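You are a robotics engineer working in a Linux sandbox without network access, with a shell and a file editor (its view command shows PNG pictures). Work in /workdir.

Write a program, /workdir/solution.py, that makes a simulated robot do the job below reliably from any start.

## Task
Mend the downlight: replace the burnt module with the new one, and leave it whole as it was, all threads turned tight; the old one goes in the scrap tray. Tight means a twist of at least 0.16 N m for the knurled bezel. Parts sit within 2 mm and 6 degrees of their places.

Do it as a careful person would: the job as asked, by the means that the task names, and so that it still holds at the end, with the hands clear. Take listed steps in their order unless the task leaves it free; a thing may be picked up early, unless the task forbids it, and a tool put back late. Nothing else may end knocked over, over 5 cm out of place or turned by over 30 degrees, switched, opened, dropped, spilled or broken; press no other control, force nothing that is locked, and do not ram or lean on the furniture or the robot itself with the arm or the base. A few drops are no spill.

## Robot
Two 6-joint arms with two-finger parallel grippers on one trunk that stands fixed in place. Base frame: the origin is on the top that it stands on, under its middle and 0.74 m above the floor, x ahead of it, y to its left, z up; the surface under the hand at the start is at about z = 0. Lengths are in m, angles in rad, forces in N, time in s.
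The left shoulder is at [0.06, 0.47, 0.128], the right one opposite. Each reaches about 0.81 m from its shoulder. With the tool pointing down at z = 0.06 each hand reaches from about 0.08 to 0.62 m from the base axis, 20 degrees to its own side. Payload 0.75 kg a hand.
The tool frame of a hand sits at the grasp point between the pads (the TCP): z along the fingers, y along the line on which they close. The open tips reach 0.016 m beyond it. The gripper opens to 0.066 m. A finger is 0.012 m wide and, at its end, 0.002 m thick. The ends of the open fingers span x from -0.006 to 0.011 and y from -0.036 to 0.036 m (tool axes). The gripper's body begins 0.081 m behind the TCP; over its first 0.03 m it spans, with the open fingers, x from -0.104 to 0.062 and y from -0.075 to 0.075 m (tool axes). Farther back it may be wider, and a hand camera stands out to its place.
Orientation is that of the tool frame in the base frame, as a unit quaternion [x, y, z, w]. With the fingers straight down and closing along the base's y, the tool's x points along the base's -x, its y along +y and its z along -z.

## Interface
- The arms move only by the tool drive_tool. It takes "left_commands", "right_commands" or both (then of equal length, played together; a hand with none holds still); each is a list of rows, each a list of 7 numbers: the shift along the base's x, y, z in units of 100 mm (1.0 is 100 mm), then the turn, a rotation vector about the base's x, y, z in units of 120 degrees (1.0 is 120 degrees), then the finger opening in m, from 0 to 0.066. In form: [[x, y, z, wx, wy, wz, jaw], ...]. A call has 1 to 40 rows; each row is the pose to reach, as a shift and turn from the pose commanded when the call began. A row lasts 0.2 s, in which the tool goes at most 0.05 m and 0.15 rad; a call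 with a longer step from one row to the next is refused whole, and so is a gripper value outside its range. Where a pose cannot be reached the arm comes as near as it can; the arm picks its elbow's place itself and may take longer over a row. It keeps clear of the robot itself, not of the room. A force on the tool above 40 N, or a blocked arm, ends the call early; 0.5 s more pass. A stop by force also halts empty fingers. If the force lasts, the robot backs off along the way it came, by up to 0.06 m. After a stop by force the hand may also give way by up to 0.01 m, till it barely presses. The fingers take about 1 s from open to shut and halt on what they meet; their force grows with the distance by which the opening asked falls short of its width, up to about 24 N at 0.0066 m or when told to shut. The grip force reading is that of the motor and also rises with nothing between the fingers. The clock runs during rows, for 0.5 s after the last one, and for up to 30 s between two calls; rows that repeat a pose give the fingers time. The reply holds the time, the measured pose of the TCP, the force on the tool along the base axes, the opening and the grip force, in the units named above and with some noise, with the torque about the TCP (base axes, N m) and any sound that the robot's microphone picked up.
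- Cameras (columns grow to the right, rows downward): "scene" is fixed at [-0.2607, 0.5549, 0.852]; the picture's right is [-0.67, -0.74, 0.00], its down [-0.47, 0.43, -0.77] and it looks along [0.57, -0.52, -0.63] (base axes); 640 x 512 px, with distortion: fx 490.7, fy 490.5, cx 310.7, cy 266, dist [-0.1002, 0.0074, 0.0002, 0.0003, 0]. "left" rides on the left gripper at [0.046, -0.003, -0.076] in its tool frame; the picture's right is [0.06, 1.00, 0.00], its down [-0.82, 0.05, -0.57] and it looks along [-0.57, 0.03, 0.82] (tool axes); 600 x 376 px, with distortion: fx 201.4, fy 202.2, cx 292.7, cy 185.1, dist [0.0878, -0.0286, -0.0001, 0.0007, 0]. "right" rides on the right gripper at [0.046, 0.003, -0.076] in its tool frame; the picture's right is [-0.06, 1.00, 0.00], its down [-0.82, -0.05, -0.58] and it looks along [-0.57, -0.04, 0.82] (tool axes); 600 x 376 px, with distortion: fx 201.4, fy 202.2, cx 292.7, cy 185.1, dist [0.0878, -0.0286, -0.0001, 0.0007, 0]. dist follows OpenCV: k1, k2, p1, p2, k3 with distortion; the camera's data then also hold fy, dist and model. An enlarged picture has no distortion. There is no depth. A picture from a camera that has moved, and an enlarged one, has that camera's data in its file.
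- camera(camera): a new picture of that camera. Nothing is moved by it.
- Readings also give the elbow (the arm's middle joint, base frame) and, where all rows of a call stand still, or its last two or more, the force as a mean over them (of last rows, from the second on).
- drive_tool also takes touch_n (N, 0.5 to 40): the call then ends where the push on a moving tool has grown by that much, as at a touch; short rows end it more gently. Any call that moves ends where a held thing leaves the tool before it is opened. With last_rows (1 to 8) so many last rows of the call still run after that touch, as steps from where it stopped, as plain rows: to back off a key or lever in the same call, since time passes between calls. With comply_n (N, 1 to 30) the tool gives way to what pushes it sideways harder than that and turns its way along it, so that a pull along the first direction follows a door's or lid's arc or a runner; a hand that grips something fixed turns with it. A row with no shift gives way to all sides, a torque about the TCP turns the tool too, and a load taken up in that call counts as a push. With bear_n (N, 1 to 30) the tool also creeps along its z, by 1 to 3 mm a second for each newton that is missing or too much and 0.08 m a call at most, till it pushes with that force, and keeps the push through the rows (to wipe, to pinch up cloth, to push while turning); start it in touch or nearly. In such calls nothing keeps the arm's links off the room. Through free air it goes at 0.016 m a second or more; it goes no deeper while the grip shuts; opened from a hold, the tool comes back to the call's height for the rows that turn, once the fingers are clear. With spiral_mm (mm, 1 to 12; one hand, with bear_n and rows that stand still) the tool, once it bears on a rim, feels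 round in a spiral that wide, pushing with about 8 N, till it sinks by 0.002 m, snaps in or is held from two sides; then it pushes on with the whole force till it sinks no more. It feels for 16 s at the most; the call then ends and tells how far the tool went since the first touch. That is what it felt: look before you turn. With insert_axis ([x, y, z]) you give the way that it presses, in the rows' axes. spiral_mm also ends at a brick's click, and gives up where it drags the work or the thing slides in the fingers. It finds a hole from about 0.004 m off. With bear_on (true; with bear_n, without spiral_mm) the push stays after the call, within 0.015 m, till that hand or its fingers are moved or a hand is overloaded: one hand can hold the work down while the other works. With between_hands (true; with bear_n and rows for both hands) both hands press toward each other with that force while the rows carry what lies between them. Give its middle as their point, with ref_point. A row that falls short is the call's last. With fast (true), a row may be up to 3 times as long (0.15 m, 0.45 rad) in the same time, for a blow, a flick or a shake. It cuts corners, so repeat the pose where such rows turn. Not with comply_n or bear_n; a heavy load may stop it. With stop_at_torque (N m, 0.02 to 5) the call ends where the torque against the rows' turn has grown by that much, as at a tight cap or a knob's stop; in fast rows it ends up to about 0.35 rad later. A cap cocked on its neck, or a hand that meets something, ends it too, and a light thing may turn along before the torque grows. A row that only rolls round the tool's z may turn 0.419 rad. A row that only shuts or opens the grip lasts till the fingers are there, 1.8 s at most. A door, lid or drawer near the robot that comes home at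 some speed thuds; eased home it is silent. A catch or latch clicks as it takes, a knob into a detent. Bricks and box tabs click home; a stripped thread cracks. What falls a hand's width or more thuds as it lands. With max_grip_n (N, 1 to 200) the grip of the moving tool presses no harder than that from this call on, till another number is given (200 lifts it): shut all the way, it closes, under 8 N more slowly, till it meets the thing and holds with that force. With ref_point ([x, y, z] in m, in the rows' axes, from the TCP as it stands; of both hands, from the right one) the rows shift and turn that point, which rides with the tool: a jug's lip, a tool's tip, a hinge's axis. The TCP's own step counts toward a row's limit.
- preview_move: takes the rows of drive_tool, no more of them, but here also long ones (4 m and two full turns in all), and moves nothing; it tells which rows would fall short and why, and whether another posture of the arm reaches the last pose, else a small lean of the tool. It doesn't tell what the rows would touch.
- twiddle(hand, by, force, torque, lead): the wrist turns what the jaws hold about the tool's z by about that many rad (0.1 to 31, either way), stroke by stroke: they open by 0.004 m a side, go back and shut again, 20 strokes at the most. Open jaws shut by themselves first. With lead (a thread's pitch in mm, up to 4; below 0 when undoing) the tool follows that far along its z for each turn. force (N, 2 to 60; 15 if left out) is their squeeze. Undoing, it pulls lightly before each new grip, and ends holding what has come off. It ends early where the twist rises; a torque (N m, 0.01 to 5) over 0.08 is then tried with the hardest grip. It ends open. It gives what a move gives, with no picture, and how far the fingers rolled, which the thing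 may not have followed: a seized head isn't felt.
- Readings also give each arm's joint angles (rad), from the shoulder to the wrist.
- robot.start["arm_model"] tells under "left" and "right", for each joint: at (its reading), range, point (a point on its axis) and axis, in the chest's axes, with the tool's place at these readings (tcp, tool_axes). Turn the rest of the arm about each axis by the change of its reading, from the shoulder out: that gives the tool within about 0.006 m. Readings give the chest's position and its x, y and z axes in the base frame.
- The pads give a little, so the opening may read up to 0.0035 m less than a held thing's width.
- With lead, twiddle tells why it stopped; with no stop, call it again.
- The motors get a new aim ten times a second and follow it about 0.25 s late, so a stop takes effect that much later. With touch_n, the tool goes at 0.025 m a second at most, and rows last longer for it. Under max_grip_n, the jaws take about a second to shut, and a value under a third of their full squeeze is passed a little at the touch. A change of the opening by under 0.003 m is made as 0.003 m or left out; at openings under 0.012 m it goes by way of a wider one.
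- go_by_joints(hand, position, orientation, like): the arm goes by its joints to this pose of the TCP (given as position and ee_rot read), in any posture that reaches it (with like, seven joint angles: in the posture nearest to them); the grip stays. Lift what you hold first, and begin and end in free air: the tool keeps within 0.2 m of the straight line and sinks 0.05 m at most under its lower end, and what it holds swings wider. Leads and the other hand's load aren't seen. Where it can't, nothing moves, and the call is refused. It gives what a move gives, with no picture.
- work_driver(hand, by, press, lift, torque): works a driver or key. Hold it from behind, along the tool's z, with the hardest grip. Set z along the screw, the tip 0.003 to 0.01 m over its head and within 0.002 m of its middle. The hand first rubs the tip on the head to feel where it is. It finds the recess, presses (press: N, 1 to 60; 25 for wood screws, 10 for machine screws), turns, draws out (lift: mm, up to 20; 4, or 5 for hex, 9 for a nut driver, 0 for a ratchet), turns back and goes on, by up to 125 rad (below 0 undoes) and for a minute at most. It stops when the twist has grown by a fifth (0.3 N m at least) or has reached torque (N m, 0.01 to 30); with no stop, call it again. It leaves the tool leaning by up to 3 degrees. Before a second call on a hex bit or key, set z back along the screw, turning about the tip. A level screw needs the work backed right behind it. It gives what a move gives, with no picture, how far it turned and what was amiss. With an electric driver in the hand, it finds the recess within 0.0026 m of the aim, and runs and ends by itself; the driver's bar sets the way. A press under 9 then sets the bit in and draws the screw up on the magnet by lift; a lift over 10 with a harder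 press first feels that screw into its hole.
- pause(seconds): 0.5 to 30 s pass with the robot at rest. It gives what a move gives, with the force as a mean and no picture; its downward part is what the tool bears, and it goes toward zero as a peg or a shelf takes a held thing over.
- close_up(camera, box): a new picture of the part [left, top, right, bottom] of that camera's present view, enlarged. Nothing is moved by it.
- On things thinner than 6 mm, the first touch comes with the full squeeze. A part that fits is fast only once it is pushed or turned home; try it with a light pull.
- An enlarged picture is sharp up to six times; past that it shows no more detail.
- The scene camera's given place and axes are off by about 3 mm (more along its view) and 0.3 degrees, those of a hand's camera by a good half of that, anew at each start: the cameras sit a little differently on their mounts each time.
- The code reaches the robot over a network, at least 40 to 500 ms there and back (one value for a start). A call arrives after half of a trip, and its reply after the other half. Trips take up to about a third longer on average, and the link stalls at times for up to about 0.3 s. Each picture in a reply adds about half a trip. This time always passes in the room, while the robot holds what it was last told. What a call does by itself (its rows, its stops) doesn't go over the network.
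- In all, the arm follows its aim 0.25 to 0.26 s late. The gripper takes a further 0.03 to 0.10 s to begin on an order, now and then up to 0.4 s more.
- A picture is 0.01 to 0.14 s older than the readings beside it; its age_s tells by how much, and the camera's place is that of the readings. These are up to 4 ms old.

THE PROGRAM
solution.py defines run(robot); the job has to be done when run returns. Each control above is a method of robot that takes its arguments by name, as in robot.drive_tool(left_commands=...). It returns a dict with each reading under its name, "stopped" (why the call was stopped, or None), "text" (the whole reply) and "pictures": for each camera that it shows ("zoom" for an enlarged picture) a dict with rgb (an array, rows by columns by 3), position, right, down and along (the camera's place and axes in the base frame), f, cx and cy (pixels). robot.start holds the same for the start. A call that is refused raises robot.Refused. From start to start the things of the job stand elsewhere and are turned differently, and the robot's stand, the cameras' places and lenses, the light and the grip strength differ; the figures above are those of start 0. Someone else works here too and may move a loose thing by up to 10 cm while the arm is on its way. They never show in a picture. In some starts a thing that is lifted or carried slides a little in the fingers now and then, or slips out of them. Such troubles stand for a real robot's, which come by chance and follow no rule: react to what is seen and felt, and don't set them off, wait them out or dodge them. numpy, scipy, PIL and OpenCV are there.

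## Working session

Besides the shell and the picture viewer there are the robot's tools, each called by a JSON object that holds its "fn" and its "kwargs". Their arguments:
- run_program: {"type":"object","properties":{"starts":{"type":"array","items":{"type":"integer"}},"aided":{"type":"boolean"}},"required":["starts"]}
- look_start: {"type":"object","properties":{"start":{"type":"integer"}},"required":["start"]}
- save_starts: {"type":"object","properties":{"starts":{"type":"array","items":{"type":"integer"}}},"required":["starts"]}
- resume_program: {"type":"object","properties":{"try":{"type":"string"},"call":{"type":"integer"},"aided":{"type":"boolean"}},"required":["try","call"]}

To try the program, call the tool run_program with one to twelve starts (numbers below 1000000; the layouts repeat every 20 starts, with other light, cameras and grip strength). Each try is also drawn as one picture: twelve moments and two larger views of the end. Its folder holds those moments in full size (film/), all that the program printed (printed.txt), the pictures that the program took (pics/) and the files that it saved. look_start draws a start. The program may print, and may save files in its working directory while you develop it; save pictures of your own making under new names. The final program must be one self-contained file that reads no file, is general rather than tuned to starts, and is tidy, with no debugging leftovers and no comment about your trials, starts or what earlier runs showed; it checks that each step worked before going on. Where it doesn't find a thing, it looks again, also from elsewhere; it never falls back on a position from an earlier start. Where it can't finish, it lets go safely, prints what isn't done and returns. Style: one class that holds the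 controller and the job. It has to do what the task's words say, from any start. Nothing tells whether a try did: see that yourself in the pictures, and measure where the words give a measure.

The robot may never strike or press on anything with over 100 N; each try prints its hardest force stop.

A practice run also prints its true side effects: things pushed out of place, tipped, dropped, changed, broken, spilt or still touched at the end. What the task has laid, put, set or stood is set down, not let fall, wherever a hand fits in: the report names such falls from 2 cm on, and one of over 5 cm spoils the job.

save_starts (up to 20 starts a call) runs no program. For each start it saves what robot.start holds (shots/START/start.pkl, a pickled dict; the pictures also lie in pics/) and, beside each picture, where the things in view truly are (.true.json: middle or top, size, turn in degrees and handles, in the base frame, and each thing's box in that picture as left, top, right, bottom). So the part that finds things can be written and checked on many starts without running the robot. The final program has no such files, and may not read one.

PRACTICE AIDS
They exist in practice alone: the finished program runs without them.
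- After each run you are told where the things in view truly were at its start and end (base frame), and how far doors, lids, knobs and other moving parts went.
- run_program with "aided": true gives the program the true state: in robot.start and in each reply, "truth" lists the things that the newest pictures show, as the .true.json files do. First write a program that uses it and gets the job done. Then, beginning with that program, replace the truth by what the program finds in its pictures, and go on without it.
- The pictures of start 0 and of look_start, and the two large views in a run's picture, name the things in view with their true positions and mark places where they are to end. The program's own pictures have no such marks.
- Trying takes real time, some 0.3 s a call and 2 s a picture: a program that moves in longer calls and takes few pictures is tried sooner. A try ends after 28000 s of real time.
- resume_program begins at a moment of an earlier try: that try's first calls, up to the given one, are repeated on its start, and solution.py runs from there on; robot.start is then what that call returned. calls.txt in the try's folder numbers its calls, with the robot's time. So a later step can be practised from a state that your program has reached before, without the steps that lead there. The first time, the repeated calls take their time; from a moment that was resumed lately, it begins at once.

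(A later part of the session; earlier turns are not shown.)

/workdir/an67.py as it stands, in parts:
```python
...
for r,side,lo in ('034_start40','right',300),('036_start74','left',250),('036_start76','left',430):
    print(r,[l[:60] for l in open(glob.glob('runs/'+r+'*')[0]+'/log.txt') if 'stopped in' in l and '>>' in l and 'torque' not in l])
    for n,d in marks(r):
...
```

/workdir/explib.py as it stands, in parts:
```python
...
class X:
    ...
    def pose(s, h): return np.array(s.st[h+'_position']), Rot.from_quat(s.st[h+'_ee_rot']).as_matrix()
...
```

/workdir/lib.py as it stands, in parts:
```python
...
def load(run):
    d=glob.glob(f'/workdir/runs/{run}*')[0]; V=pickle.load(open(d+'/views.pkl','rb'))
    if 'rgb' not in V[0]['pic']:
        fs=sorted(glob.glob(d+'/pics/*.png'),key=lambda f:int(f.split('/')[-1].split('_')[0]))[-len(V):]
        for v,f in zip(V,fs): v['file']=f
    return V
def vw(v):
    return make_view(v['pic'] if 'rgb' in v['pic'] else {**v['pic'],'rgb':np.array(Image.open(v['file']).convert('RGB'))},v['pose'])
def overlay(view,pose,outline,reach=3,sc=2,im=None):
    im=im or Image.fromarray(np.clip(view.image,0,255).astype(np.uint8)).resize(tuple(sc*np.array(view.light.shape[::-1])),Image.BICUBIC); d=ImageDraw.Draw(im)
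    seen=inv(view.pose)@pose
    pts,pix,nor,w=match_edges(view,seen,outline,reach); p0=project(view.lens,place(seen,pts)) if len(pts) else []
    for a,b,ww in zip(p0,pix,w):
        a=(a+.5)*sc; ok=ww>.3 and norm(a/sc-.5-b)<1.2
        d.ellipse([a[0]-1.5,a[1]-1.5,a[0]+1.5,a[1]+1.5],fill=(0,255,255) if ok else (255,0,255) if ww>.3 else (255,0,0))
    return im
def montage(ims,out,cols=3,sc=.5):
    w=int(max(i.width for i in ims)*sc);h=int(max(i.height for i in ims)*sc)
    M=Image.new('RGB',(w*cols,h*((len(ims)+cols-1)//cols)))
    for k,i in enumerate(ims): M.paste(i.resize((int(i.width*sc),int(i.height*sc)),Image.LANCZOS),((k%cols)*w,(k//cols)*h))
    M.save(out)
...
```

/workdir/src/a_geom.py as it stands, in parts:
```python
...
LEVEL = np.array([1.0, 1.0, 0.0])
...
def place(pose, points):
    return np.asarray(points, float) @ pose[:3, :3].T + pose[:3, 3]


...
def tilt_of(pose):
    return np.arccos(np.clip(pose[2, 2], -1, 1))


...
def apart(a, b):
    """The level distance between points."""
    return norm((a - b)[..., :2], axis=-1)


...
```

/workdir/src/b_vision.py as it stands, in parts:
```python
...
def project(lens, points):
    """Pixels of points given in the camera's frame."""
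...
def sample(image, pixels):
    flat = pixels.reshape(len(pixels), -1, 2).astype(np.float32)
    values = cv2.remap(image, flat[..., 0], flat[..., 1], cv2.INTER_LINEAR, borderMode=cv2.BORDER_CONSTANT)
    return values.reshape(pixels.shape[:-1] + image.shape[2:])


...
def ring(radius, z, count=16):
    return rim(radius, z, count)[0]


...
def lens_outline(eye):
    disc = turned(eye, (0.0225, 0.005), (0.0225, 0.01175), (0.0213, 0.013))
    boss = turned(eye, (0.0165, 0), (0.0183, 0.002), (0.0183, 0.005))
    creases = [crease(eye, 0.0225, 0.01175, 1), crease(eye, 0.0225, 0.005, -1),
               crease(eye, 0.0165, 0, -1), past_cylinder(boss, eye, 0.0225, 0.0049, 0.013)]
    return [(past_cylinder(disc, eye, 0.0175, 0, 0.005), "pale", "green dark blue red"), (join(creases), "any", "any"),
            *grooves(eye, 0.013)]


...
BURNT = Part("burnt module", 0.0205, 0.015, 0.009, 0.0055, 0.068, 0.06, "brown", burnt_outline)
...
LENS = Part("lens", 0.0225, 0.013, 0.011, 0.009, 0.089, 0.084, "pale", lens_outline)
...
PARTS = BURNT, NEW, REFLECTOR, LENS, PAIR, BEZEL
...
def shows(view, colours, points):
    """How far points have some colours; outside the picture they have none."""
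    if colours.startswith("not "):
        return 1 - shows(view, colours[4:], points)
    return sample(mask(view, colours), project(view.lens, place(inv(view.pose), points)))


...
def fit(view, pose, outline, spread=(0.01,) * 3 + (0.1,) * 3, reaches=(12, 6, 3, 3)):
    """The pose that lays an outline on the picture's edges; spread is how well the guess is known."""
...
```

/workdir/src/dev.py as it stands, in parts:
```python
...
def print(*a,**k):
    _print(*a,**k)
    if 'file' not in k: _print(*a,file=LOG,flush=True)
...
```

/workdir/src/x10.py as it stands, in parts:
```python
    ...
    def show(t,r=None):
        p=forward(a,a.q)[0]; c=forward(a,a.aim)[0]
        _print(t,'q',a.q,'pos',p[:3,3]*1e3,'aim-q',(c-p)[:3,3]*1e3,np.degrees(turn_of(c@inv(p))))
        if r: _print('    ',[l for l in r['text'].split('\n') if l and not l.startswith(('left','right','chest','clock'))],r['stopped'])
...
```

```bash
cd /workdir; grep -H -E "sight .* share 0\.(5|6[0-5])" runs/03[0-6]*/log.txt | sed 's/  */ /g; s/runs\///; s/\/log.txt//' | cut -c1-200; grep -h -E "sight .* share" runs/03[0-6]*/log.txt | wc -l
```

```text
030_start44:190 283 sight left [316.28 238.35 11.57] ['burn'] share 0.65 score 84 burnt module at [315.66 238.08 4.24] tilt 0.2 yaw 180.0
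031_start59: 8 7 sight scene [ 498.33 -305. 0. ] ['new '] share 0.65 score 32 new module at [ 565.22 -327.89 6.64] tilt 70.3 yaw -125.0
031_start59:234 326 sight right [ 500. -312.5 0. ] ['new '] share 0.53 score 17 new module at [ 507.16 -290.73 7.86] tilt 118.2 yaw 162.9
031_start59:247 360 sight right [ 500. -310. 0.] ['new '] share 0.50 score 14 new module at [ 496.2 -280.31 -7.74] tilt 67.7 yaw -0.7
031_start59:253 386 sight scene [ 480. -285. 0.] ['new '] share 0.54 score 21 new module at [ 542.46 -310.75 -3.99] tilt 78.6 yaw -125.4
031_start59:265 411 sight scene [ 498.75 -308.75 0. ] ['new '] share 0.64 score 31 new module at [ 563.84 -327.23 6.35] tilt 70.2 yaw -125.0
031_start59:273 425 sight scene [ 498.75 -308.75 0. ] ['new '] share 0.63 score 30 new module at [ 563.98 -327.53 5.81] tilt 70.2 yaw -125.0
031_start59:277 432 sight scene [ 498. -308. 0.] ['new '] share 0.63 score 30 new module at [ 563.22 -326.91 6.12] tilt 70.2 yaw -125.0
031_start59:281 438 sight scene [ 500. -311.67 0. ] ['new '] share 0.65 score 33 new module at [ 566.4 -328.97 6.03] tilt 70.2 yaw -119.2
031_start59:293 444 sight right [ 495. -315. 0.] ['new '] share 0.55 score 20 new module at [ 504.13 -296.83 6.42] tilt 118.4 yaw 162.9
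031_start59:296 476 sight right [ 504.13 -296.83 28.02] ['new '] share 0.53 score 18 new module at [ 523.36 -312.59 -8.42] tilt 97.8 yaw -103.2
031_start59:337 534 sight right [ 505. -340. 0.] ['new '] share 0.56 score 23 new module at [ 528.13 -339.62 6.74] tilt 23.1 yaw 90.1
031_start59:351 588 sight right [358. -44. 0.] ['new '] share 0.58 score 25 new module at [-5.82 -6.72 52.66] tilt 148.6 yaw -93.2
031_start59:356 600 sight right [358. -44. 0.] ['new '] share 0.54 score 18 new module at [-5.06 -7.26 58.58] tilt 172.3 yaw 119.4
031_start59:363 608 sight scene [465. -85. 0.] ['new '] share 0.52 score 16 new module at [ 510.26 -118.88 1.91] tilt 111.7 yaw 38.9
031_start59:369 623 sight scene [465. -85. 0.] ['new '] share 0.53 score 16 new module at [ 509.24 -117.4 1.56] tilt 111.7 yaw 38.9
031_start59:375 635 sight scene [472.5 -85. 0. ] ['new '] share 0.54 score 19 new module at [ 510.24 -118.45 3.07] tilt 66.2 yaw 33.5
031_start59:381 646 sight scene [465. -85. 0.] ['new '] share 0.54 score 18 new module at [ 508.79 -117.03 1.84] tilt 111.7 yaw 38.9
031_start59:387 657 sight scene [473.75 -83.75 0. ] ['new '] share 0.53 score 18 new module at [ 512.24 -120.74 2.82] tilt 66.1 yaw 33.5
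031_start59:393 668 sight scene [470. -81.67 0. ] ['new '] share 0.55 score 19 new module at [ 508.89 -117.13 1.79] tilt 111.7 yaw 38.9
031_start59:399 679 sight scene [465. -85. 0.] ['new '] share 0.54 score 19 new module at [ 507.21 -115.8 2.95] tilt 111.7 yaw 38.9
031_start59:405 690 sight scene [465. -80. 0.] ['new '] share 0.55 score 19 new module at [ 508.67 -116.79 2.05] tilt 111.7 yaw 38.9
031_start59:411 700 sight scene [475. -87.5 0. ] ['new '] share 0.53 score 17 new module at [ 513.87 -123.31 2.03] tilt 111.8 yaw 38.8
031_start59:417 712 sight scene [465. -85. 0.] ['new '] share 0.53 score 17 new module at [ 507.35 -115.93 2.87] tilt 111.8 yaw 38.9
031_start59:423 723 sight scene [465. -85. 0.] ['new '] share 0.54 score 18 new module at [ 506.93 -115.58 3.14] tilt 111.8 yaw 38.9
031_start59:429 734 sight scene [472.5 -85. 0. ] ['new '] share 0.56 score 21 new module at [ 515.37 -124.78 1.88] tilt 112.0 yaw 38.8
031_start59:435 744 sight scene [469. -80. 0.] ['new '] share 0.53 score 17 new module at [ 507.97 -115.93 2.77] tilt 111.7 yaw 38.9
031_start59:441 754 sight scene [469. -80. 0.] ['new '] share 0.54 score 18 new module at [ 508.05 -115.98 2.72] tilt 111.7 yaw 38.9
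031_start59:447 766 sight scene [465. -80. 0.] ['new '] share 0.54 score 18 new module at [ 509.22 -116.88 2.02] tilt 111.7 yaw 38.9
031_start59:453 776 sight scene [470. -81.25 0. ] ['new '] share 0.53 score 17 new module at [ 509.06 -116.92 1.98] tilt 111.6 yaw 38.9
031_start59:459 787 sight scene [470. -81.67 0. ] ['new '] share 0.58 score 23 new module at [ 508.8 -116.53 2.19] tilt 111.7 yaw 38.9
031_start59:465 800 sight scene [475. -87.5 0. ] ['new '] share 0.56 score 20 new module at [ 513.7 -122.62 2.74] tilt 111.8 yaw 38.8
031_start59:471 810 sight scene [475. -87.5 0. ] ['new '] share 0.53 score 17 new module at [ 515.12 -123.68 1.76] tilt 111.8 yaw 38.8
031_start59:477 822 sight scene [470. -80. 0.] ['new '] share 0.54 score 18 new module at [ 510.9 -118.56 3.08] tilt 66.2 yaw 33.5
032_start23:137 196 sight right [ 285. -171.67 0. ] ['beze'] share 0.57 score 58 bezel at [ 289.91 -155.56 -1.03] tilt 0.4 yaw -0.0
032_start24:328 504 sight left [315. 200. 0.] ['new '] share 0.50 score 46 new module at [317.59 219.01 15.2 ] tilt 2.9 yaw 18.4
032_start24:369 600 sight left [315. 200. 0.] ['new '] share 0.61 score 44 new module at [318.04 218.71 11.19] tilt 177.0 yaw 15.2
032_start24:407 684 sight left [315. 200. 0.] ['new '] share 0.51 score 48 new module at [317.46 219.18 14.95] tilt 2.9 yaw 18.2
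032_start24:580 1023 sight left [315. 200. 0.] ['new '] share 0.50 score 47 new module at [317.43 218.96 15.24] tilt 2.9 yaw -162.2
032_start24:750 1370 sight left [315. 200. 0.] ['new '] share 0.51 score 47 new module at [317.66 218.91 15.23] tilt 2.9 yaw 18.2
032_start24:791 1457 sight left [315. 200. 0.] ['new '] share 0.51 score 48 new module at [317.47 219. 15.2 ] tilt 2.9 yaw 180.0
032_start24:793 1466 sight left [317.47 219. 8.54] ['new '] share 0.51 score 49 new module at [302.67 230.14 6.82] tilt 3.1 yaw 123.4
032_start24:1417 2657 sight left [310. 210. 0.] ['new '] share 0.51 score 48 new module at [317.34 218.87 15.27] tilt 2.8 yaw 17.9
032_start55:274 348 sight scene [215. 62.14 0. ] ['lens'] share 0.61 score 60 lens at [203.61 52.43 2.85] tilt 179.5 yaw 60.3
033_start29: 7 7 sight scene [ 316.25 -233.75 0. ] ['new '] share 0.55 score 62 new module at [ 326.39 -243.4 2.39] tilt 0.2 yaw -26.3
033_start32:264 369 sight left [357.33 6.67 0. ] ['new '] share 0.63 score 44 new module at [-5.18 7.39 62.13] tilt 179.2 yaw -180.0
033_start32:401 625 sight left [130. 205. 0.] ['new '] share 0.57 score 47 new module at [129.7 219.86 2.82] tilt 89.5 yaw -124.9
033_start33:193 240 sight left [347.88 286.14 11.09] ['burn'] share 0.65 score 82 burnt module at [347.83 285.99 3.7 ] tilt 0.1 yaw -0.0
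033_start35:297 376 sight left [306. 4. 0.] ['new '] share 0.65 score 46 new module at [-4.71 7.09 60.7 ] tilt 179.3 yaw -180.0
033_start55:316 403 sight right [359.55 -88.64 0. ] ['refl'] share 0.58 score 41 reflector at [323.37 -89.72 -8.72] tilt 84.7 yaw 151.5
033_start55:403 528 sight right [232.86 47.86 0. ] ['refl'] share 0.55 score 51 reflector at [228.93 61.79 -18.11] tilt 4.9 yaw -179.8
033_start55:445 595 sight right [383.75 2.5 0. ] ['refl'] share 0.52 score 44 reflector at [376.86 33.49 5.94] tilt 177.1 yaw 180.0
033_start55:490 659 sight right [233.33 48.67 0. ] ['refl'] share 0.56 score 53 reflector at [229.16 62.03 -17.65] tilt 5.0 yaw -179.8
033_start55:494 672 sight left [229.16 62.03 10.91] ['refl'] share 0.65 score 46 reflector at [203.12 72.11 -10.47] tilt 0.3 yaw -180.0
034_start39:204 331 sight left [ 118. -186. 0.] ['burn'] share 0.63 score 47 burnt module at [ 114.17 -191.53 -13.06] tilt 178.0 yaw 180.0
034_start39:234 401 sight left [ 117.5 -183.75 0. ] ['burn'] share 0.62 score 47 burnt module at [ 113.54 -192.99 -13.95] tilt 178.2 yaw 0.0
034_start39:306 563 sight left [ 120. -185. 0.] ['burn'] share 0.63 score 47 burnt module at [ 113.6 -193.09 -14.15] tilt 178.3 yaw 0.1
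034_start39:335 634 sight left [ 115. -187.5 0. ] ['burn'] share 0.52 score 47 burnt module at [ 113.36 -193.06 -10.2 ] tilt 1.8 yaw -180.0
034_start39:408 802 sight left [ 115. -187.5 0. ] ['burn'] share 0.63 score 47 burnt module at [ 113.79 -191.84 -13.28] tilt 178.0 yaw -180.0
034_start39:439 871 sight left [ 115. -187.5 0. ] ['burn'] share 0.63 score 48 burnt module at [ 112.96 -192.89 -14.29] tilt 178.2 yaw 0.1
034_start39:515 1040 sight left [ 115. -187.5 0. ] ['burn'] share 0.63 score 47 burnt module at [ 113.97 -193.07 -13.92] tilt 178.3 yaw -119.7
034_start39:547 1116 sight left [ 112.5 -187.5 0. ] ['burn'] share 0.63 score 47 burnt module at [ 113.13 -193.14 -14.41] tilt 178.2 yaw 0.1
034_start39:622 1287 sight left [ 118.33 -188.33 0. ] ['burn'] share 0.58 score 40 burnt module at [ 113.74 -193.54 -14.69] tilt 178.3 yaw 0.1
034_start39:627 1307 sight right [ 113.74 -193.54 8.09] ['burn'] share 0.61 score 44 burnt module at [ 145.2 -214.72 -0.05] tilt 0.2 yaw 0.0
034_start40:327 506 sight scene [ 349.37 -367.81 0. ] ['refl'] share 0.64 score 73 reflector at [ 348.13 -366.08 -8.84] tilt 2.8 yaw 0.0
034_start41:200 241 sight left [357.67 133.46 11.17] ['burn'] share 0.64 score 79 burnt module at [358.43 133.37 3.98] tilt 0.2 yaw 180.0
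034_start42:148 194 sight right [227.81 183.75 0. ] ['refl'] share 0.62 score 44 reflector at [233.28 140.62 4.94] tilt 87.5 yaw -19.0
034_start44:159 292 sight scene [ 382.5 -132.5 0. ] ['lens'] share 0.51 score 38 lens at [ 394.53 -101.51 0.88] tilt 179.7 yaw 180.0
034_start44:222 385 sight left [309.94 239. 11.53] ['burn'] share 0.65 score 83 burnt module at [309.25 238.41 4.26] tilt 0.3 yaw 59.9
034_start50:240 308 sight scene [ 32. -129. 0.] ['lens'] share 0.63 score 50 lens at [ 34.69 -119.36 -9.68] tilt 145.7 yaw -150.3
035_start66:321 372 sight right [ 248.38 -360.46 22.5 ] ['refl'] share 0.52 score 43 reflector at [ 248.45 -362.77 -2.07] tilt 89.2 yaw 103.6
036_start33:156 197 sight scene [ 368.64 -165.91 0. ] ['lens'] share 0.62 score 63 lens at [ 373.63 -157.57 -3.22] tilt 179.7 yaw -180.0
036_start33:365 488 sight scene [ 226.25 -131.25 0. ] ['refl'] share 0.54 score 46 reflector at [ 205.67 -141.44 -2.18] tilt 90.0 yaw -103.0
036_start33:419 565 sight right [ 407. -146. 0.] ['refl'] share 0.58 score 74 reflector at [ 394.32 -150.4 -4.24] tilt 3.4 yaw 180.0
036_start33:447 596 sight right [ 406.67 -144.17 0. ] ['refl'] share 0.55 score 66 reflector at [ 394.43 -150.24 -4.69] tilt 3.5 yaw -0.1
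036_start33:483 645 sight right [ 215.09 -123.17 22.92] ['refl'] share 0.64 score 50 reflector at [ 205.71 -126.83 0.14] tilt 92.6 yaw 17.2
036_start33:609 794 sight right [ 373.63 -157.57 6.62] ['lens'] share 0.53 score 36 lens at [ 369.61 -166.68 -8.87] tilt 1.4 yaw -0.0
036_start35:347 452 sight left [366.25 278.75 0. ] ['refl'] share 0.57 score 40 reflector at [360.15 291.45 6.58] tilt 83.5 yaw 11.7
036_start35:378 493 sight left [365. 285. 0.] ['refl'] share 0.60 score 43 reflector at [359.33 290.81 3.02] tilt 86.6 yaw 1.3
036_start35:468 610 sight left [365. 305. 0.] ['refl'] share 0.57 score 40 reflector at [359.86 288.09 -1.18] tilt 93.7 yaw 1.4
036_start35:498 654 sight left [365. 280. 0.] ['refl'] share 0.55 score 37 reflector at [359.31 291.99 1.24] tilt 93.5 yaw 1.3
036_start35:598 796 sight right [381.43 16.07 0. ] ['refl'] share 0.54 score 48 reflector at [365.95 23.55 15.16] tilt 173.9 yaw -179.9
036_start35:644 859 sight right [383.75 20.42 0. ] ['refl'] share 0.51 score 42 reflector at [377.53 34.49 5.12] tilt 178.0 yaw 180.0
036_start35:695 920 sight right [353.75 -81.25 0. ] ['refl'] share 0.58 score 40 reflector at [320.34 -84.72 -11.93] tilt 84.3 yaw 151.8
036_start35:728 966 sight right [352.22 -87.78 0. ] ['refl'] share 0.60 score 43 reflector at [314.71 -84.8 -12.49] tilt 84.2 yaw 152.4
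036_start35:759 1010 sight right [353. -88. 0.] ['refl'] share 0.58 score 41 reflector at [314.42 -85.59 -15.83] tilt 84.0 yaw 152.5
036_start35:791 1055 sight right [353. -84. 0.] ['refl'] share 0.59 score 41 reflector at [319.19 -85.93 -16.9 ] tilt 84.2 yaw 151.8
036_start35:823 1103 sight right [353.12 -86.87 0. ] ['refl'] share 0.57 score 40 reflector at [315.57 -85.94 -14.37] tilt 95.8 yaw 152.6
036_start35:855 1152 sight right [355.71 -85.71 0. ] ['refl'] share 0.58 score 41 reflector at [315.91 -85.32 -16.15] tilt 95.7 yaw 152.4
036_start35:886 1194 sight right [353. -86. 0.] ['refl'] share 0.59 score 42 reflector at [317.93 -82.34 -7.88] tilt 84.2 yaw 152.4
036_start35:889 1200 sight right [317.93 -82.34 23.3 ] ['refl'] share 0.54 score 38 reflector at [327.64 -64.04 -5.5 ] tilt 85.6 yaw -83.3
036_start35:1005 1353 sight left [365. 293.75 0. ] ['refl'] share 0.59 score 43 reflector at [360.89 289.92 -1.63] tilt 82.8 yaw 10.8
036_start35:1035 1392 sight left [365. 293.33 0. ] ['refl'] share 0.57 score 39 reflector at [359.52 291.04 2.97] tilt 93.7 yaw 1.4
036_start35:1095 1473 sight right [ 236.67 -101.67 0. ] ['refl'] share 0.52 score 36 reflector at [ 240.45 -112.85 -1.24] tilt 177.5 yaw 180.0
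036_start35:1171 1574 sight left [363.57 288.57 0. ] ['refl'] share 0.57 score 39 reflector at [359.35 291.64 3.95] tilt 86.2 yaw 1.2
036_start35:1201 1619 sight left [365.45 285.91 0. ] ['refl'] share 0.62 score 44 reflector at [359.95 297.66 3.79] tilt 83.1 yaw 10.5
036_start35:1291 1732 sight left [365. 285. 0.] ['refl'] share 0.58 score 42 reflector at [360.11 295.31 1.11] tilt 96.2 yaw 11.3
036_start35:1321 1777 sight left [365. 293.75 0. ] ['refl'] share 0.61 score 45 reflector at [359.76 298.42 4.3 ] tilt 83.6 yaw 11.0
036_start35:1365 1839 sight right [217.73 -25.91 0. ] ['refl'] share 0.50 score 40 reflector at [211.58 -31.67 3.17] tilt 175.5 yaw -180.0
036_start35:1393 1886 sight right [215.71 -28.57 0. ] ['refl'] share 0.51 score 41 reflector at [211.39 -31.94 4.64] tilt 175.7 yaw -179.9
036_start35:1432 1951 sight right [380.62 14.38 0. ] ['refl'] share 0.53 score 47 reflector at [365.22 22.87 17.26] tilt 174.6 yaw -179.9
036_start35:1543 2117 sight right [383.89 19.44 0. ] ['refl'] share 0.52 score 43 reflector at [378.9 35.81 3.42] tilt 178.1 yaw 179.9
036_start40:447 673 sight right [ 374.08 -203.5 22.6 ] ['refl'] share 0.61 score 44 reflector at [ 360.7 -186.83 -1.58] tilt 89.5 yaw 75.1
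036_start40:464 704 sight right [ 374.28 -203.78 22.62] ['refl'] share 0.62 score 44 reflector at [ 360.33 -186.85 -1.17] tilt 89.6 yaw 75.0
036_start40:489 744 sight right [ 374.42 -204.08 22.63] ['refl'] share 0.59 score 41 reflector at [ 360.11 -186.59 -2.83] tilt 89.9 yaw 72.9
036_start40:501 773 sight right [ 374.85 -204.65 22.63] ['refl'] share 0.61 score 44 reflector at [ 360.7 -186.46 -0.52] tilt 90.8 yaw 74.2
036_start40:549 848 sight scene [ 381.43 -244.29 0. ] ['refl'] share 0.59 score 61 reflector at [ 378.54 -210.87 9.44] tilt 88.8 yaw -104.3
036_start40:563 876 sight scene [ 383.75 -246.25 0. ] ['refl'] share 0.64 score 74 reflector at [ 376.57 -207.85 12.3 ] tilt 89.2 yaw -104.6
036_start40:569 890 sight scene [ 382.86 -244.29 0. ] ['refl'] share 0.61 score 67 reflector at [ 376.45 -207.34 12.53] tilt 89.6 yaw -104.3
036_start40:624 986 sight scene [ 382.14 -245.71 0. ] ['refl'] share 0.60 score 63 reflector at [ 377.11 -208.29 11.53] tilt 89.3 yaw -104.5
036_start40:644 1024 sight scene [ 386.67 -243.33 0. ] ['refl'] share 0.64 score 73 reflector at [ 375.29 -205.45 14.31] tilt 89.2 yaw -104.7
036_start40:683 1106 sight right [ 375.48 -205.68 22.6 ] ['refl'] share 0.54 score 38 reflector at [ 384.29 -205.04 1.76] tilt 92.6 yaw -90.2
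036_start40:730 1180 sight scene [ 383. -249. 0.] ['refl'] share 0.60 score 63 reflector at [ 378.44 -210.79 9.3 ] tilt 89.2 yaw -104.5
036_start42:146 197 sight right [224.09 185.45 0. ] ['refl', 'lens', 'refl'] share 0.64 score 46 reflector at [228.1 136.4 -2.07] tilt 91.8 yaw 0.1
036_start42:254 380 sight left [262.84 187.34 11.47] ['burn'] share 0.65 score 84 burnt module at [263.29 186.82 3.33] tilt 0.8 yaw 180.0
036_start74:188 273 sight left [360.07 282.12 12.49] ['burn'] share 0.63 score 71 burnt module at [359.52 282.53 5.12] tilt 0.3 yaw 0.0
036_start74:260 384 sight left [152.37 201.34 20.5 ] ['new '] share 0.60 score 75 new module at [154.15 200.4 0.62] tilt 90.7 yaw -70.1
036_start74:299 435 sight left [368. -2. 0.] ['new '] share 0.65 score 46 new module at [-5.06 7.98 61.35] tilt 179.4 yaw 180.0
036_start76:351 464 sight left [356.87 91.79 19.07] ['refl', 'lens', 'refl'] share 0.59 score 70 reflector with its lens at [357.94 91.37 -0.59] tilt 18.4 yaw 90.0
036_start79:242 368 sight right [ 105. -165. 0.] ['burn'] share 0.52 score 48 burnt module at [ 112.21 -164.49 -0.49] tilt 0.2 yaw -0.0
036_start79:245 382 sight right [ 112.21 -164.49 7.57] ['burn'] share 0.59 score 67 burnt module at [ 115.13 -180.17 0.17] tilt 1.4 yaw 180.0
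036_start79:247 385 sight right [ 115.13 -180.17 8.16] ['burn'] share 0.56 score 59 burnt module at [ 116.93 -180.35 -0.11] tilt 1.5 yaw 180.0
036_start79:592 1021 sight right [ 300.01 -109.54 7.57] ['burn'] share 0.60 score 66 burnt module at [273.39 -89.61 -2.19] tilt 4.5 yaw 179.9
036_start79:636 1110 sight right [ 299.88 -109.74 7.58] ['burn'] share 0.57 score 59 burnt module at [273.53 -89.32 -2.08] tilt 4.5 yaw 179.9
1867
```

```bash
cd /workdir; cat > an71.py <<'E'
from lib import *
N={p.name:p for p in PARTS}; R=[]
for d in sorted(glob.glob('runs/03[2-6]*'))[int(sys.argv[1])::2]:
    try: V=load(d[5:])
    except Exception as e: continue
    sh={}
    for l in open(d+'/log.txt'):
        w=l.split()
        if len(w)>3 and w[2]=='sight' and 'share' in w: sh[int(w[0])]=(float(w[w.index('share')+1]),float(w[w.index('score')+1]))
    for v in V:
        if v.get('part') and 'points' in v and v['n'] in sh:
            p=N[v['part']]; view=vw(v)
            pts=place(v['found'],ring(.85*p.radius,0.4*p.height,32))
            px=project(view.lens,place(inv(view.pose),pts)); ins=((px>0)&(px<view.light.shape[::-1])).all(1)
            pts=pts[ins]
            c={k:shows(view,k,pts).mean() if len(pts) else 0 for k in (p.colours,'green','brown','blue red')}
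            R.append((d[5:],v['n'],v['tag'],p.name,*sh[v['n']],*c.values(),c['brown'],np.degrees(tilt_of(v['found']))) if p is not BURNT else (d[5:],v['n'],v['tag'],p.name,*sh[v['n']],c['brown'],c['green'],c['brown'],c['blue red'],c['brown'],np.degrees(tilt_of(v['found']))))
pickle.dump(R,open(f'mine/col{sys.argv[1]}.pkl','wb'))
E
export OMP_NUM_THREADS=1; python an71.py 0 & python an71.py 1; wait; python - <<'E'
import pickle,numpy as np
np.set_printoptions(precision=2,suppress=True,linewidth=170)
R=pickle.load(open('mine/col0.pkl','rb'))+pickle.load(open('mine/col1.pkl','rb'))
for n in sorted({r[3] for r in R}):
    S=[r for r in R if r[3]==n and r[4]>=.7]; X=np.array([r[6:10] for r in S])
    print(n,len(S),'own',np.percentile(X[:,0],[0,1,5,50]),'green',np.percentile(X[:,1],[50,95,99,100]),'brown',X[:,2].max().round(2),'bluered',X[:,3].max().round(2))
    for r in sorted(S,key=lambda r:r[6])[:3]: print('    good',r[:6],np.array(r[6:]))
    last=None
    for r in sorted(r for r in R if r[3]==n and r[4]<.7):
        k=(r[0],r[2],round(r[6],1))
        if k!=last: print('    weak',r[:3],r[4:6],np.array(r[6:10]),round(r[-1]))
        last=k
E
```

```text
bezel 255 own [0.64 0.66 0.66 1.  ] green [0.06 0.14 0.23 0.27] brown 0.0 bluered 0.0
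    good ('035_start65', 312, 'right', 'bezel', 0.83, 122.0) [0.64 0.08 0.   0.   0.   0.18]
    good ('036_start76', 480, 'left', 'bezel', 0.75, 101.0) [0.65 0.06 0.   0.   0.   4.38]
    good ('033_start28', 470, 'right', 'bezel', 0.84, 125.0) [0.66 0.14 0.   0.   0.   0.31]
    weak ('032_start23', 137, 'right') (0.57, 58.0) [1.   0.11 0.   0.  ] 0
    weak ('032_start26', 103, 'scene') (0.67, 58.0) [0.98 0.   0.   0.  ] 83
burnt module 312 own [0.51 0.61 0.81 1.  ] green [0.   0.   0.   0.04] brown 1.0 bluered 0.04
    good ('036_start79', 303, 'right', 'burnt module', 0.78, 119.0) [0.51 0.   0.51 0.   0.51 2.79]
    good ('036_start79', 412, 'right', 'burnt module', 0.77, 118.0) [0.54 0.   0.54 0.   0.54 2.75]
    good ('036_start79', 307, 'right', 'burnt module', 0.78, 118.0) [0.58 0.   0.58 0.   0.58 2.81]
    weak ('032_start22', 348, 'scene') (0.66, 86.0) [0.71 0.   0.71 0.  ] 0
    weak ('032_start24', 194, 'left') (0.67, 88.0) [1. 0. 1. 0.] 0
    weak ('033_start24', 200, 'left') (0.67, 89.0) [1. 0. 1. 0.] 0
    weak ('033_start25', 282, 'left') (0.66, 86.0) [1. 0. 1. 0.] 0
    weak ('033_start33', 193, 'left') (0.65, 82.0) [1. 0. 1. 0.] 0
    weak ('033_start34', 172, 'left') (0.67, 81.0) [1. 0. 1. 0.] 0
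    weak ('034_start36', 180, 'left') (0.67, 38.0) [0.71 0.   0.71 0.  ] 147
    weak ('034_start37', 169, 'left') (0.66, 80.0) [1. 0. 1. 0.] 0
    weak ('034_start39', 204, 'left') (0.63, 47.0) [0.08 0.14 0.08 0.  ] 178
    weak ('034_start39', 627, 'right') (0.61, 44.0) [0.   0.26 0.   0.  ] 0
    weak ('034_start40', 197, 'left') (0.68, 92.0) [1. 0. 1. 0.] 0
    weak ('034_start41', 200, 'left') (0.64, 79.0) [1. 0. 1. 0.] 0
    weak ('034_start44', 222, 'left') (0.65, 83.0) [0.96 0.   0.96 0.  ] 0
    weak ('035_start67', 191, 'left') (0.68, 91.0) [1. 0. 1. 0.] 0
    weak ('035_start71', 166, 'left') (0.67, 89.0) [1. 0. 1. 0.] 0
    weak ('035_start72', 171, 'left') (0.69, 94.0) [1. 0. 1. 0.] 0
    weak ('036_start33', 188, 'left') (0.68, 89.0) [1. 0. 1. 0.] 0
    weak ('036_start42', 254, 'left') (0.65, 84.0) [0.88 0.   0.88 0.09] 1
    weak ('036_start74', 188, 'left') (0.63, 71.0) [1. 0. 1. 0.] 0
    weak ('036_start76', 261, 'left') (0.69, 90.0) [0.97 0.   0.97 0.  ] 0
    weak ('036_start79', 242, 'right') (0.52, 48.0) [0.02 0.38 0.02 0.  ] 0
    weak ('036_start79', 247, 'right') (0.56, 59.0) [0.05 0.   0.05 0.  ] 2
    weak ('036_start79', 592, 'right') (0.6, 66.0) [0.73 0.03 0.73 0.  ] 4
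lens 71 own [0.24 0.28 0.41 1.  ] green [0.   0.56 0.7  0.75] brown 0.0 bluered 0.0
    good ('036_start33', 687, 'right', 'lens', 0.84, 110.0) [ 0.24  0.75  0.    0.    0.   90.21]
    good ('036_start40', 374, 'right', 'lens', 0.84, 110.0) [ 0.3   0.68  0.    0.    0.   89.93]
    good ('034_start40', 386, 'right', 'lens', 0.84, 110.0) [ 0.31  0.67  0.    0.    0.   89.98]
    weak ('032_start55', 274, 'scene') (0.61, 60.0) [0.79 0.19 0.   0.  ] 180
    weak ('034_start44', 159, 'scene') (0.51, 38.0) [0.01 0.   0.98 0.  ] 180
    weak ('034_start50', 240, 'scene') (0.63, 50.0) [1. 0. 0. 0.] 146
    weak ('036_start33', 156, 'scene') (0.62, 63.0) [0.92 0.08 0.   0.  ] 180
    weak ('036_start33', 609, 'right') (0.53, 36.0) [0.65 0.35 0.   0.  ] 1
new module 371 own [0.03 0.66 0.88 0.99] green [0.   0.07 0.31 0.92] brown 0.11 bluered 0.0
    good ('036_start77', 278, 'left', 'new module', 0.73, 59.0) [ 0.03  0.92  0.    0.    0.   90.14]
    good ('033_start31', 177, 'left', 'new module', 0.79, 128.0) [0.47 0.48 0.06 0.   0.06 0.34]
    good ('033_start32', 429, 'left', 'new module', 0.8, 139.0) [0.55 0.34 0.11 0.   0.11 0.32]
    weak ('032_start24', 328, 'left') (0.5, 46.0) [0.   0.   0.98 0.02] 3
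    weak ('032_start24', 471, 'right') (0.69, 50.0) [0.92 0.05 0.03 0.  ] 177
    weak ('032_start24', 580, 'left') (0.5, 47.0) [0.   0.   0.98 0.02] 3
    weak ('033_start29', 7, 'scene') (0.55, 62.0) [0.64 0.04 0.   0.  ] 0
    weak ('033_start32', 264, 'left') (0.63, 44.0) [0.98 0.   0.02 0.  ] 179
    weak ('033_start32', 401, 'left') (0.57, 47.0) [0.4 0.6 0.  0. ] 89
    weak ('033_start35', 297, 'left') (0.65, 46.0) [1. 0. 0. 0.] 179
    weak ('035_start63', 6, 'scene') (0.68, 103.0) [0.81 0.   0.01 0.  ] 0
    weak ('036_start74', 260, 'left') (0.6, 75.0) [0.14 0.85 0.02 0.  ] 91
    weak ('036_start74', 299, 'left') (0.65, 46.0) [0.99 0.01 0.   0.  ] 179
reflector 244 own [0.03 0.14 0.4  0.58] green [0.42 0.6  0.86 0.97] brown 0.18 bluered 0.12
    good ('035_start66', 318, 'right', 'reflector', 0.81, 111.0) [ 0.03  0.97  0.    0.    0.   90.1 ]
    good ('036_start73', 369, 'left', 'reflector', 0.89, 129.0) [ 0.1   0.9   0.    0.    0.   90.12]
    good ('034_start44', 280, 'right', 'reflector', 0.84, 116.0) [ 0.11  0.89  0.    0.    0.   89.8 ]
    weak ('033_start33', 164, 'scene') (0.66, 35.0) [1. 0. 0. 0.] 56
    weak ('033_start55', 316, 'right') (0.58, 41.0) [1. 0. 0. 0.] 85
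    weak ('033_start55', 403, 'right') (0.55, 51.0) [0.71 0.29 0.   0.  ] 5
    weak ('033_start55', 445, 'right') (0.52, 44.0) [0.84 0.01 0.03 0.  ] 177
    weak ('033_start55', 490, 'right') (0.56, 53.0) [0.73 0.27 0.   0.  ] 5
    weak ('033_start55', 494, 'left') (0.65, 46.0) [0.68 0.32 0.   0.  ] 0
    weak ('034_start40', 327, 'scene') (0.64, 73.0) [0.44 0.56 0.   0.  ] 3
    weak ('034_start42', 148, 'right') (0.62, 44.0) [0.99 0.01 0.   0.  ] 88
    weak ('034_start44', 142, 'right') (0.69, 68.0) [1. 0. 0. 0.] 130
    weak ('035_start66', 321, 'right') (0.52, 43.0) [0.66 0.34 0.   0.  ] 89
    weak ('036_start33', 365, 'scene') (0.54, 46.0) [0.49 0.46 0.   0.  ] 90
    weak ('036_start33', 388, 'scene') (0.69, 39.0) [1. 0. 0. 0.] 56
    weak ('036_start33', 419, 'right') (0.58, 74.0) [0.84 0.16 0.   0.  ] 3
    weak ('036_start33', 483, 'right') (0.64, 50.0) [0.65 0.35 0.   0.  ] 93
    weak ('036_start35', 347, 'left') (0.57, 40.0) [0.77 0.23 0.   0.  ] 84
    weak ('036_start35', 378, 'left') (0.6, 43.0) [0.9 0.1 0.  0. ] 87
    weak ('036_start35', 468, 'left') (0.57, 40.0) [0.63 0.37 0.   0.  ] 94
    weak ('036_start35', 598, 'right') (0.54, 48.0) [0.83 0.01 0.03 0.  ] 174
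    weak ('036_start35', 695, 'right') (0.58, 40.0) [1. 0. 0. 0.] 84
    weak ('036_start35', 905, 'right') (0.67, 52.0) [0.88 0.12 0.   0.  ] 175
    weak ('036_start35', 1005, 'left') (0.59, 43.0) [0.76 0.24 0.   0.  ] 83
    weak ('036_start35', 1035, 'left') (0.57, 39.0) [0.7 0.3 0.  0. ] 94
    weak ('036_start35', 1095, 'right') (0.52, 36.0) [1. 0. 0. 0.] 178
    weak ('036_start35', 1171, 'left') (0.57, 39.0) [0.9 0.1 0.  0. ] 86
    weak ('036_start35', 1201, 'left') (0.62, 44.0) [0.78 0.22 0.   0.  ] 83
    weak ('036_start35', 1291, 'left') (0.58, 42.0) [0.69 0.31 0.   0.  ] 96
    weak ('036_start35', 1321, 'left') (0.61, 45.0) [0.78 0.22 0.   0.  ] 84
    weak ('036_start35', 1365, 'right') (0.5, 40.0) [0.73 0.27 0.   0.  ] 175
    weak ('036_start35', 1432, 'right') (0.53, 47.0) [0.83 0.02 0.02 0.  ] 175
    weak ('036_start40', 422, 'scene') (0.68, 84.0) [0.66 0.31 0.   0.02] 89
    weak ('036_start40', 447, 'right') (0.61, 44.0) [1. 0. 0. 0.] 90
    weak ('036_start40', 497, 'scene') (0.67, 81.0) [0.69 0.3  0.   0.01] 89
    weak ('036_start40', 501, 'right') (0.61, 44.0) [1. 0. 0. 0.] 91
    weak ('036_start40', 549, 'scene') (0.59, 61.0) [0.68 0.32 0.   0.  ] 89
    weak ('036_start40', 683, 'right') (0.54, 38.0) [0.96 0.04 0.   0.  ] 93
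    weak ('036_start40', 730, 'scene') (0.6, 63.0) [0.69 0.31 0.   0.  ] 89
    weak ('036_start42', 146, 'right') (0.64, 46.0) [1. 0. 0. 0.] 92
reflector with its lens 232 own [0.2  0.53 0.7  0.93] green [0.07 0.3  0.47 0.8 ] brown 0.0 bluered 0.02
    good ('034_start50', 204, 'right', 'reflector with its lens', 0.83, 169.0) [ 0.2   0.8   0.    0.    0.   88.64]
    good ('032_start23', 166, 'scene', 'reflector with its lens', 0.79, 94.0) [0.35 0.65 0.   0.   0.   0.31]
    good ('034_start46', 133, 'scene', 'reflector with its lens', 0.87, 194.0) [0.53 0.47 0.   0.   0.   0.16]
    weak ('036_start76', 351, 'left') (0.59, 70.0) [0.63 0.37 0.   0.  ] 18
```

```bash
cd /workdir; cat > an72.py <<'E'
from lib import *
ims=[]
for d in sorted(glob.glob('runs/03[3-6]*')):
    try: V=load(d[5:])
    except Exception as e: continue
    out=[]
    for v in V:
        if v.get('part')=='bezel' and v['found'] is not None and v['jig'] is not None and v['tag']!='scene' and apart(v['found'][:3,3],v['jig'][:3,3])<.004 and v['found'][2,3]<.056 and 'points' in v:
            view=vw(v); pose=v['found'].copy(); pose[2,3]=LENS.seat
            f=fit(view,pose,partial(grooves,z=LENS.height),(0.001,)*3+(0.01,)*3,(4,3,3))
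            out.append(f"{v['n']}:{f.share:.2f} {(f.pose-pose)[:3,3]*1e3}")
            if (d[5:] in('036_start32','035_start61','035_start70')): ims.append(overlay(view,f.pose,partial(grooves,z=LENS.height)))
    print(d[5:],*out)
montage(ims,'mine/show.png',3,.35)
E
python an72.py
```

```text
033_start22 64:0.60 [ 0.28 -0.15  0.27] 432:0.30 [-0.07 -0.19  0.1 ]
033_start24 76:0.64 [-0.29  0.23  0.02] 346:0.68 [-0.4   0.57  0.29]
033_start25 69:0.61 [0.05 0.36 0.18] 429:0.29 [-0.38 -0.23  0.31]
033_start27 67:0.55 [-0.02 -0.37  0.31] 400:0.27 [-0.12  0.05 -0.46]
033_start28 77:0.64 [-0.15 -0.09  0.25] 470:0.72 [ 0.52 -0.23  0.41]
033_start29 76:0.61 [ 0.15 -0.28 -0.13] 382:0.66 [ 0.48 -0.4   0.14]
033_start31 76:0.63 [-0.04 -0.23  0.2 ] 360:0.71 [-0.59  0.26  0.33]
033_start32 76:0.64 [-0.   -0.28  0.1 ] 555:0.67 [0.64 0.3  0.44]
033_start33 79:0.64 [-0.06  0.19 -0.01] 608:0.67 [-0.9   0.58  0.21]
033_start34 72:0.60 [-0.27  0.18  0.25] 352:0.71 [-0.55  0.4   0.17]
033_start35 72:0.58 [-0.07  0.34  0.21] 510:0.74 [ 0.1  -0.69  0.53]
033_start55 70:0.62 [0.35 0.16 0.34]
034_start36 71:0.67 [ 0.08 -0.37  0.23] 403:0.76 [ 0.69 -0.47  0.46]
034_start37 73:0.59 [-0.27  0.19  0.11] 362:0.75 [ 0.33 -0.03  0.32]
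034_start38 66:0.63 [-0.    0.35  0.19] 468:0.31 [-0.11 -0.35  0.09]
034_start39 74:0.60 [ 0.05 -0.26 -0.03]
034_start40 72:0.60 [-0.01 -0.17  0.23] 495:0.71 [-0.63 -0.25  0.14]
034_start41 73:0.55 [-0.19 -0.23  0.33] 374:0.67 [-0.78  0.03  0.17]
034_start42 73:0.61 [-0.44  0.02  0.16]
034_start43 73:0.61 [0.35 0.07 0.17] 342:0.67 [-0.59 -0.35 -0.11]
034_start44 69:0.62 [ 0.34 -0.07  0.15] 450:0.72 [0.39 0.84 0.16]
034_start45 70:0.59 [0.17 0.19 0.33] 381:0.73 [-0.11 -0.1   0.05]
034_start46 68:0.62 [0.15 0.41 0.28] 354:0.33 [ 0.52 -0.66  0.64]
034_start50 64:0.64 [0.08 0.21 0.09] 395:0.30 [-0.11  0.14  0.14]
035_start61 69:0.64 [-0.04  0.04  0.13] 311:0.67 [-0.78 -0.29  0.19]
035_start62 70:0.59 [-0.17 -0.38  0.33] 301:0.69 [0.13 0.92 0.63]
035_start63 76:0.60 [0.12 0.25 0.11] 325:0.28 [-0.12 -0.35  0.38]
035_start64 71:0.59 [-0.3  -0.07 -0.02] 305:0.71 [-0.13 -0.2   0.06]
035_start65 69:0.63 [-0.25 -0.12  0.1 ] 312:0.72 [0.56 0.22 0.27]
035_start66 79:0.62 [-0.22  0.29  0.12] 450:0.66 [-0.97  0.39  0.25]
035_start67 68:0.61 [0.15 0.35 0.33] 298:0.69 [ 0.71 -0.22  0.11]
035_start68 69:0.59 [-0.19  0.09  0.41] 320:0.62 [0.19 0.1  0.43]
035_start69 75:0.62 [0.16 0.43 0.02] 465:0.64 [-0.84 -0.21  0.27]
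035_start70 71:0.63 [-0.07  0.23 -0.06] 305:0.74 [-0.58 -0.78  0.29]
035_start71 70:0.63 [-0.19  0.42 -0.17] 284:0.65 [0.06 0.26 0.11]
035_start72 72:0.60 [ 0.18  0.23 -0.18] 291:0.70 [-0.2   0.04  0.22]
036_start32 69:0.34 [ 0.13 -0.37  0.02] 436:0.05 [-0.01  0.29 -0.1 ] 442:0.06 [-0.18  0.13 -0.17] 480:0.09 [-0.83 -0.49  0.08] 486:0.08 [-1.06 -0.76  0.15] 490:0.07 [-0.91 -0.39  0.05] 495:0.09 [-0.58 -0.48  0.12]
036_start33 79:0.65 [ 0.02  0.23 -0.01] 803:0.75 [-0.42 -0.77  0.5 ]
036_start35 76:0.64 [-0.19 -0.16  0.23]
036_start40 74:0.64 [0.17 0.36 0.37]
036_start42 70:0.59 [-0.08 -0.27 -0.11] 438:0.58 [ 0.42 -1.11 -0.05]
036_start73 67:0.67 [ 0.32 -0.22  0.17] 686:0.70 [ 0.62 -0.74  0.53]
036_start74 82:0.63 [-0.17  0.23  0.12] 519:0.69 [-0.33  0.42  0.06] 524:0.68 [-0.31  0.41  0.13]
036_start75 91:0.61 [ 0.14  0.23 -0.33] 465:0.29 [-0.12  0.42  0.33]
036_start76 80:0.60 [-0.22  0.35  0.35] 451:0.69 [ 0.2  -0.48  0.77] 480:0.32 [0.11 0.44 0.32] 484:0.37 [0.1  0.53 0.07] 489:0.25 [ 0.32  0.15 -0.18] 520:0.70 [ 0.64 -0.56  0.85] 525:0.66 [ 0.6  -0.48  0.75] 529:0.66 [ 0.59 -0.45  0.41] 534:0.29 [-0.19  0.16  0.2 ]
036_start77 75:0.63 [-0.06 -0.05  0.18] 679:0.75 [ 0.96 -0.42  0.23]
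036_start78 72:0.57 [-0.01 -0.21  0.  ] 365:0.69 [-0.54  0.35 -0.08]
036_start79 97:0.55 [ 0.42 -0.42  0.71]
```

View /workdir/mine/show.png

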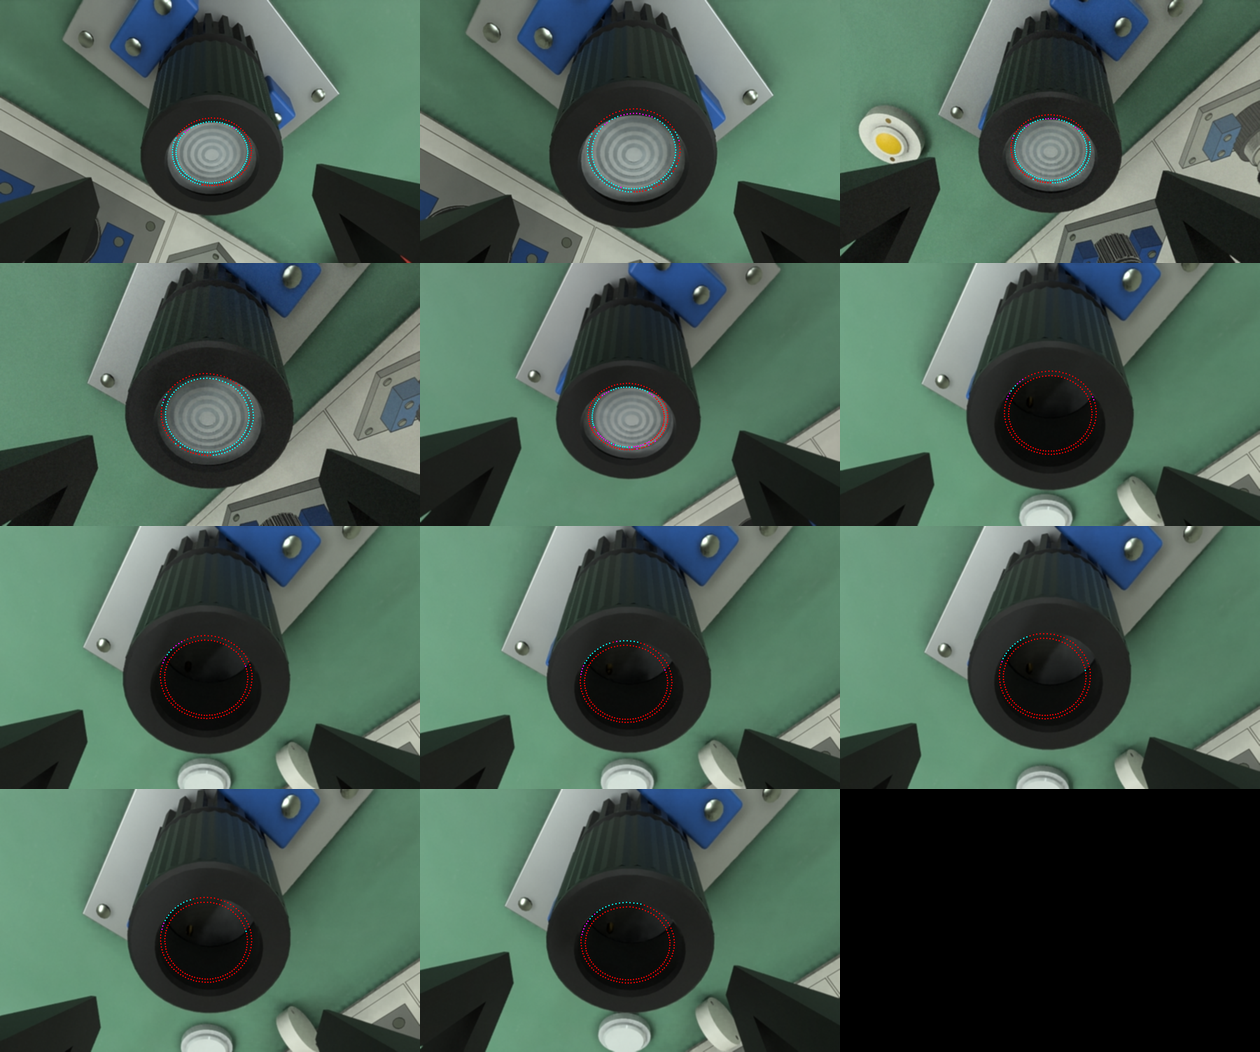

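```bash
cd /workdir; cat > an72.py <<'E'
from lib import *
X=[]
for d in sorted(glob.glob('runs/03[1-6]*')):
    try: V=load(d[5:])
    except Exception as e: continue
    for v in V:
        if v.get('part')=='bezel' and v['found'] is not None and v['jig'] is not None and v['tag']!='scene' and apart(v['found'][:3,3],v['jig'][:3,3])<.004 and v['found'][2,3]<.056 and 'points' in v:
            view=vw(v); pts=v['found'][:3,3]*LEVEL+ring(.01,.097)
            X.append((shows(view,'pale',pts).mean().round(2),np.percentile(sample(view.light,project(view.lens,place(inv(view.pose),pts))),[0,50]).round(),d[5:],v['n']))
for x in sorted(X,key=lambda x:x[1][1])[:16]: print(x)
print(len(X),min(x[0] for x in X if x[2]!='036_start32'))
E
python an72.py
```

```text
(np.float32(0.0), array([ 6., 11.]), '036_start32', 436)
(np.float32(0.0), array([ 9., 11.]), '036_start32', 480)
(np.float32(0.0), array([ 8., 11.]), '036_start32', 495)
(np.float32(0.0), array([10., 12.]), '036_start32', 442)
(np.float32(0.0), array([ 6., 12.]), '036_start32', 490)
(np.float32(0.0), array([10., 13.]), '036_start32', 486)
(np.float32(1.0), array([ 90., 106.]), '031_start30', 290)
(np.float32(1.0), array([ 98., 108.]), '034_start37', 362)
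(np.float32(1.0), array([ 96., 109.]), '035_start71', 284)
(np.float32(1.0), array([103., 112.]), '036_start76', 451)
(np.float32(1.0), array([104., 112.]), '036_start76', 529)
(np.float32(1.0), array([102., 113.]), '034_start50', 395)
(np.float32(1.0), array([105., 114.]), '031_start52', 364)
(np.float32(1.0), array([109., 114.]), '031_start56', 308)
(np.float32(1.0), array([ 97., 114.]), '035_start70', 305)
(np.float32(1.0), array([108., 114.]), '036_start77', 679)
138 1.0
```

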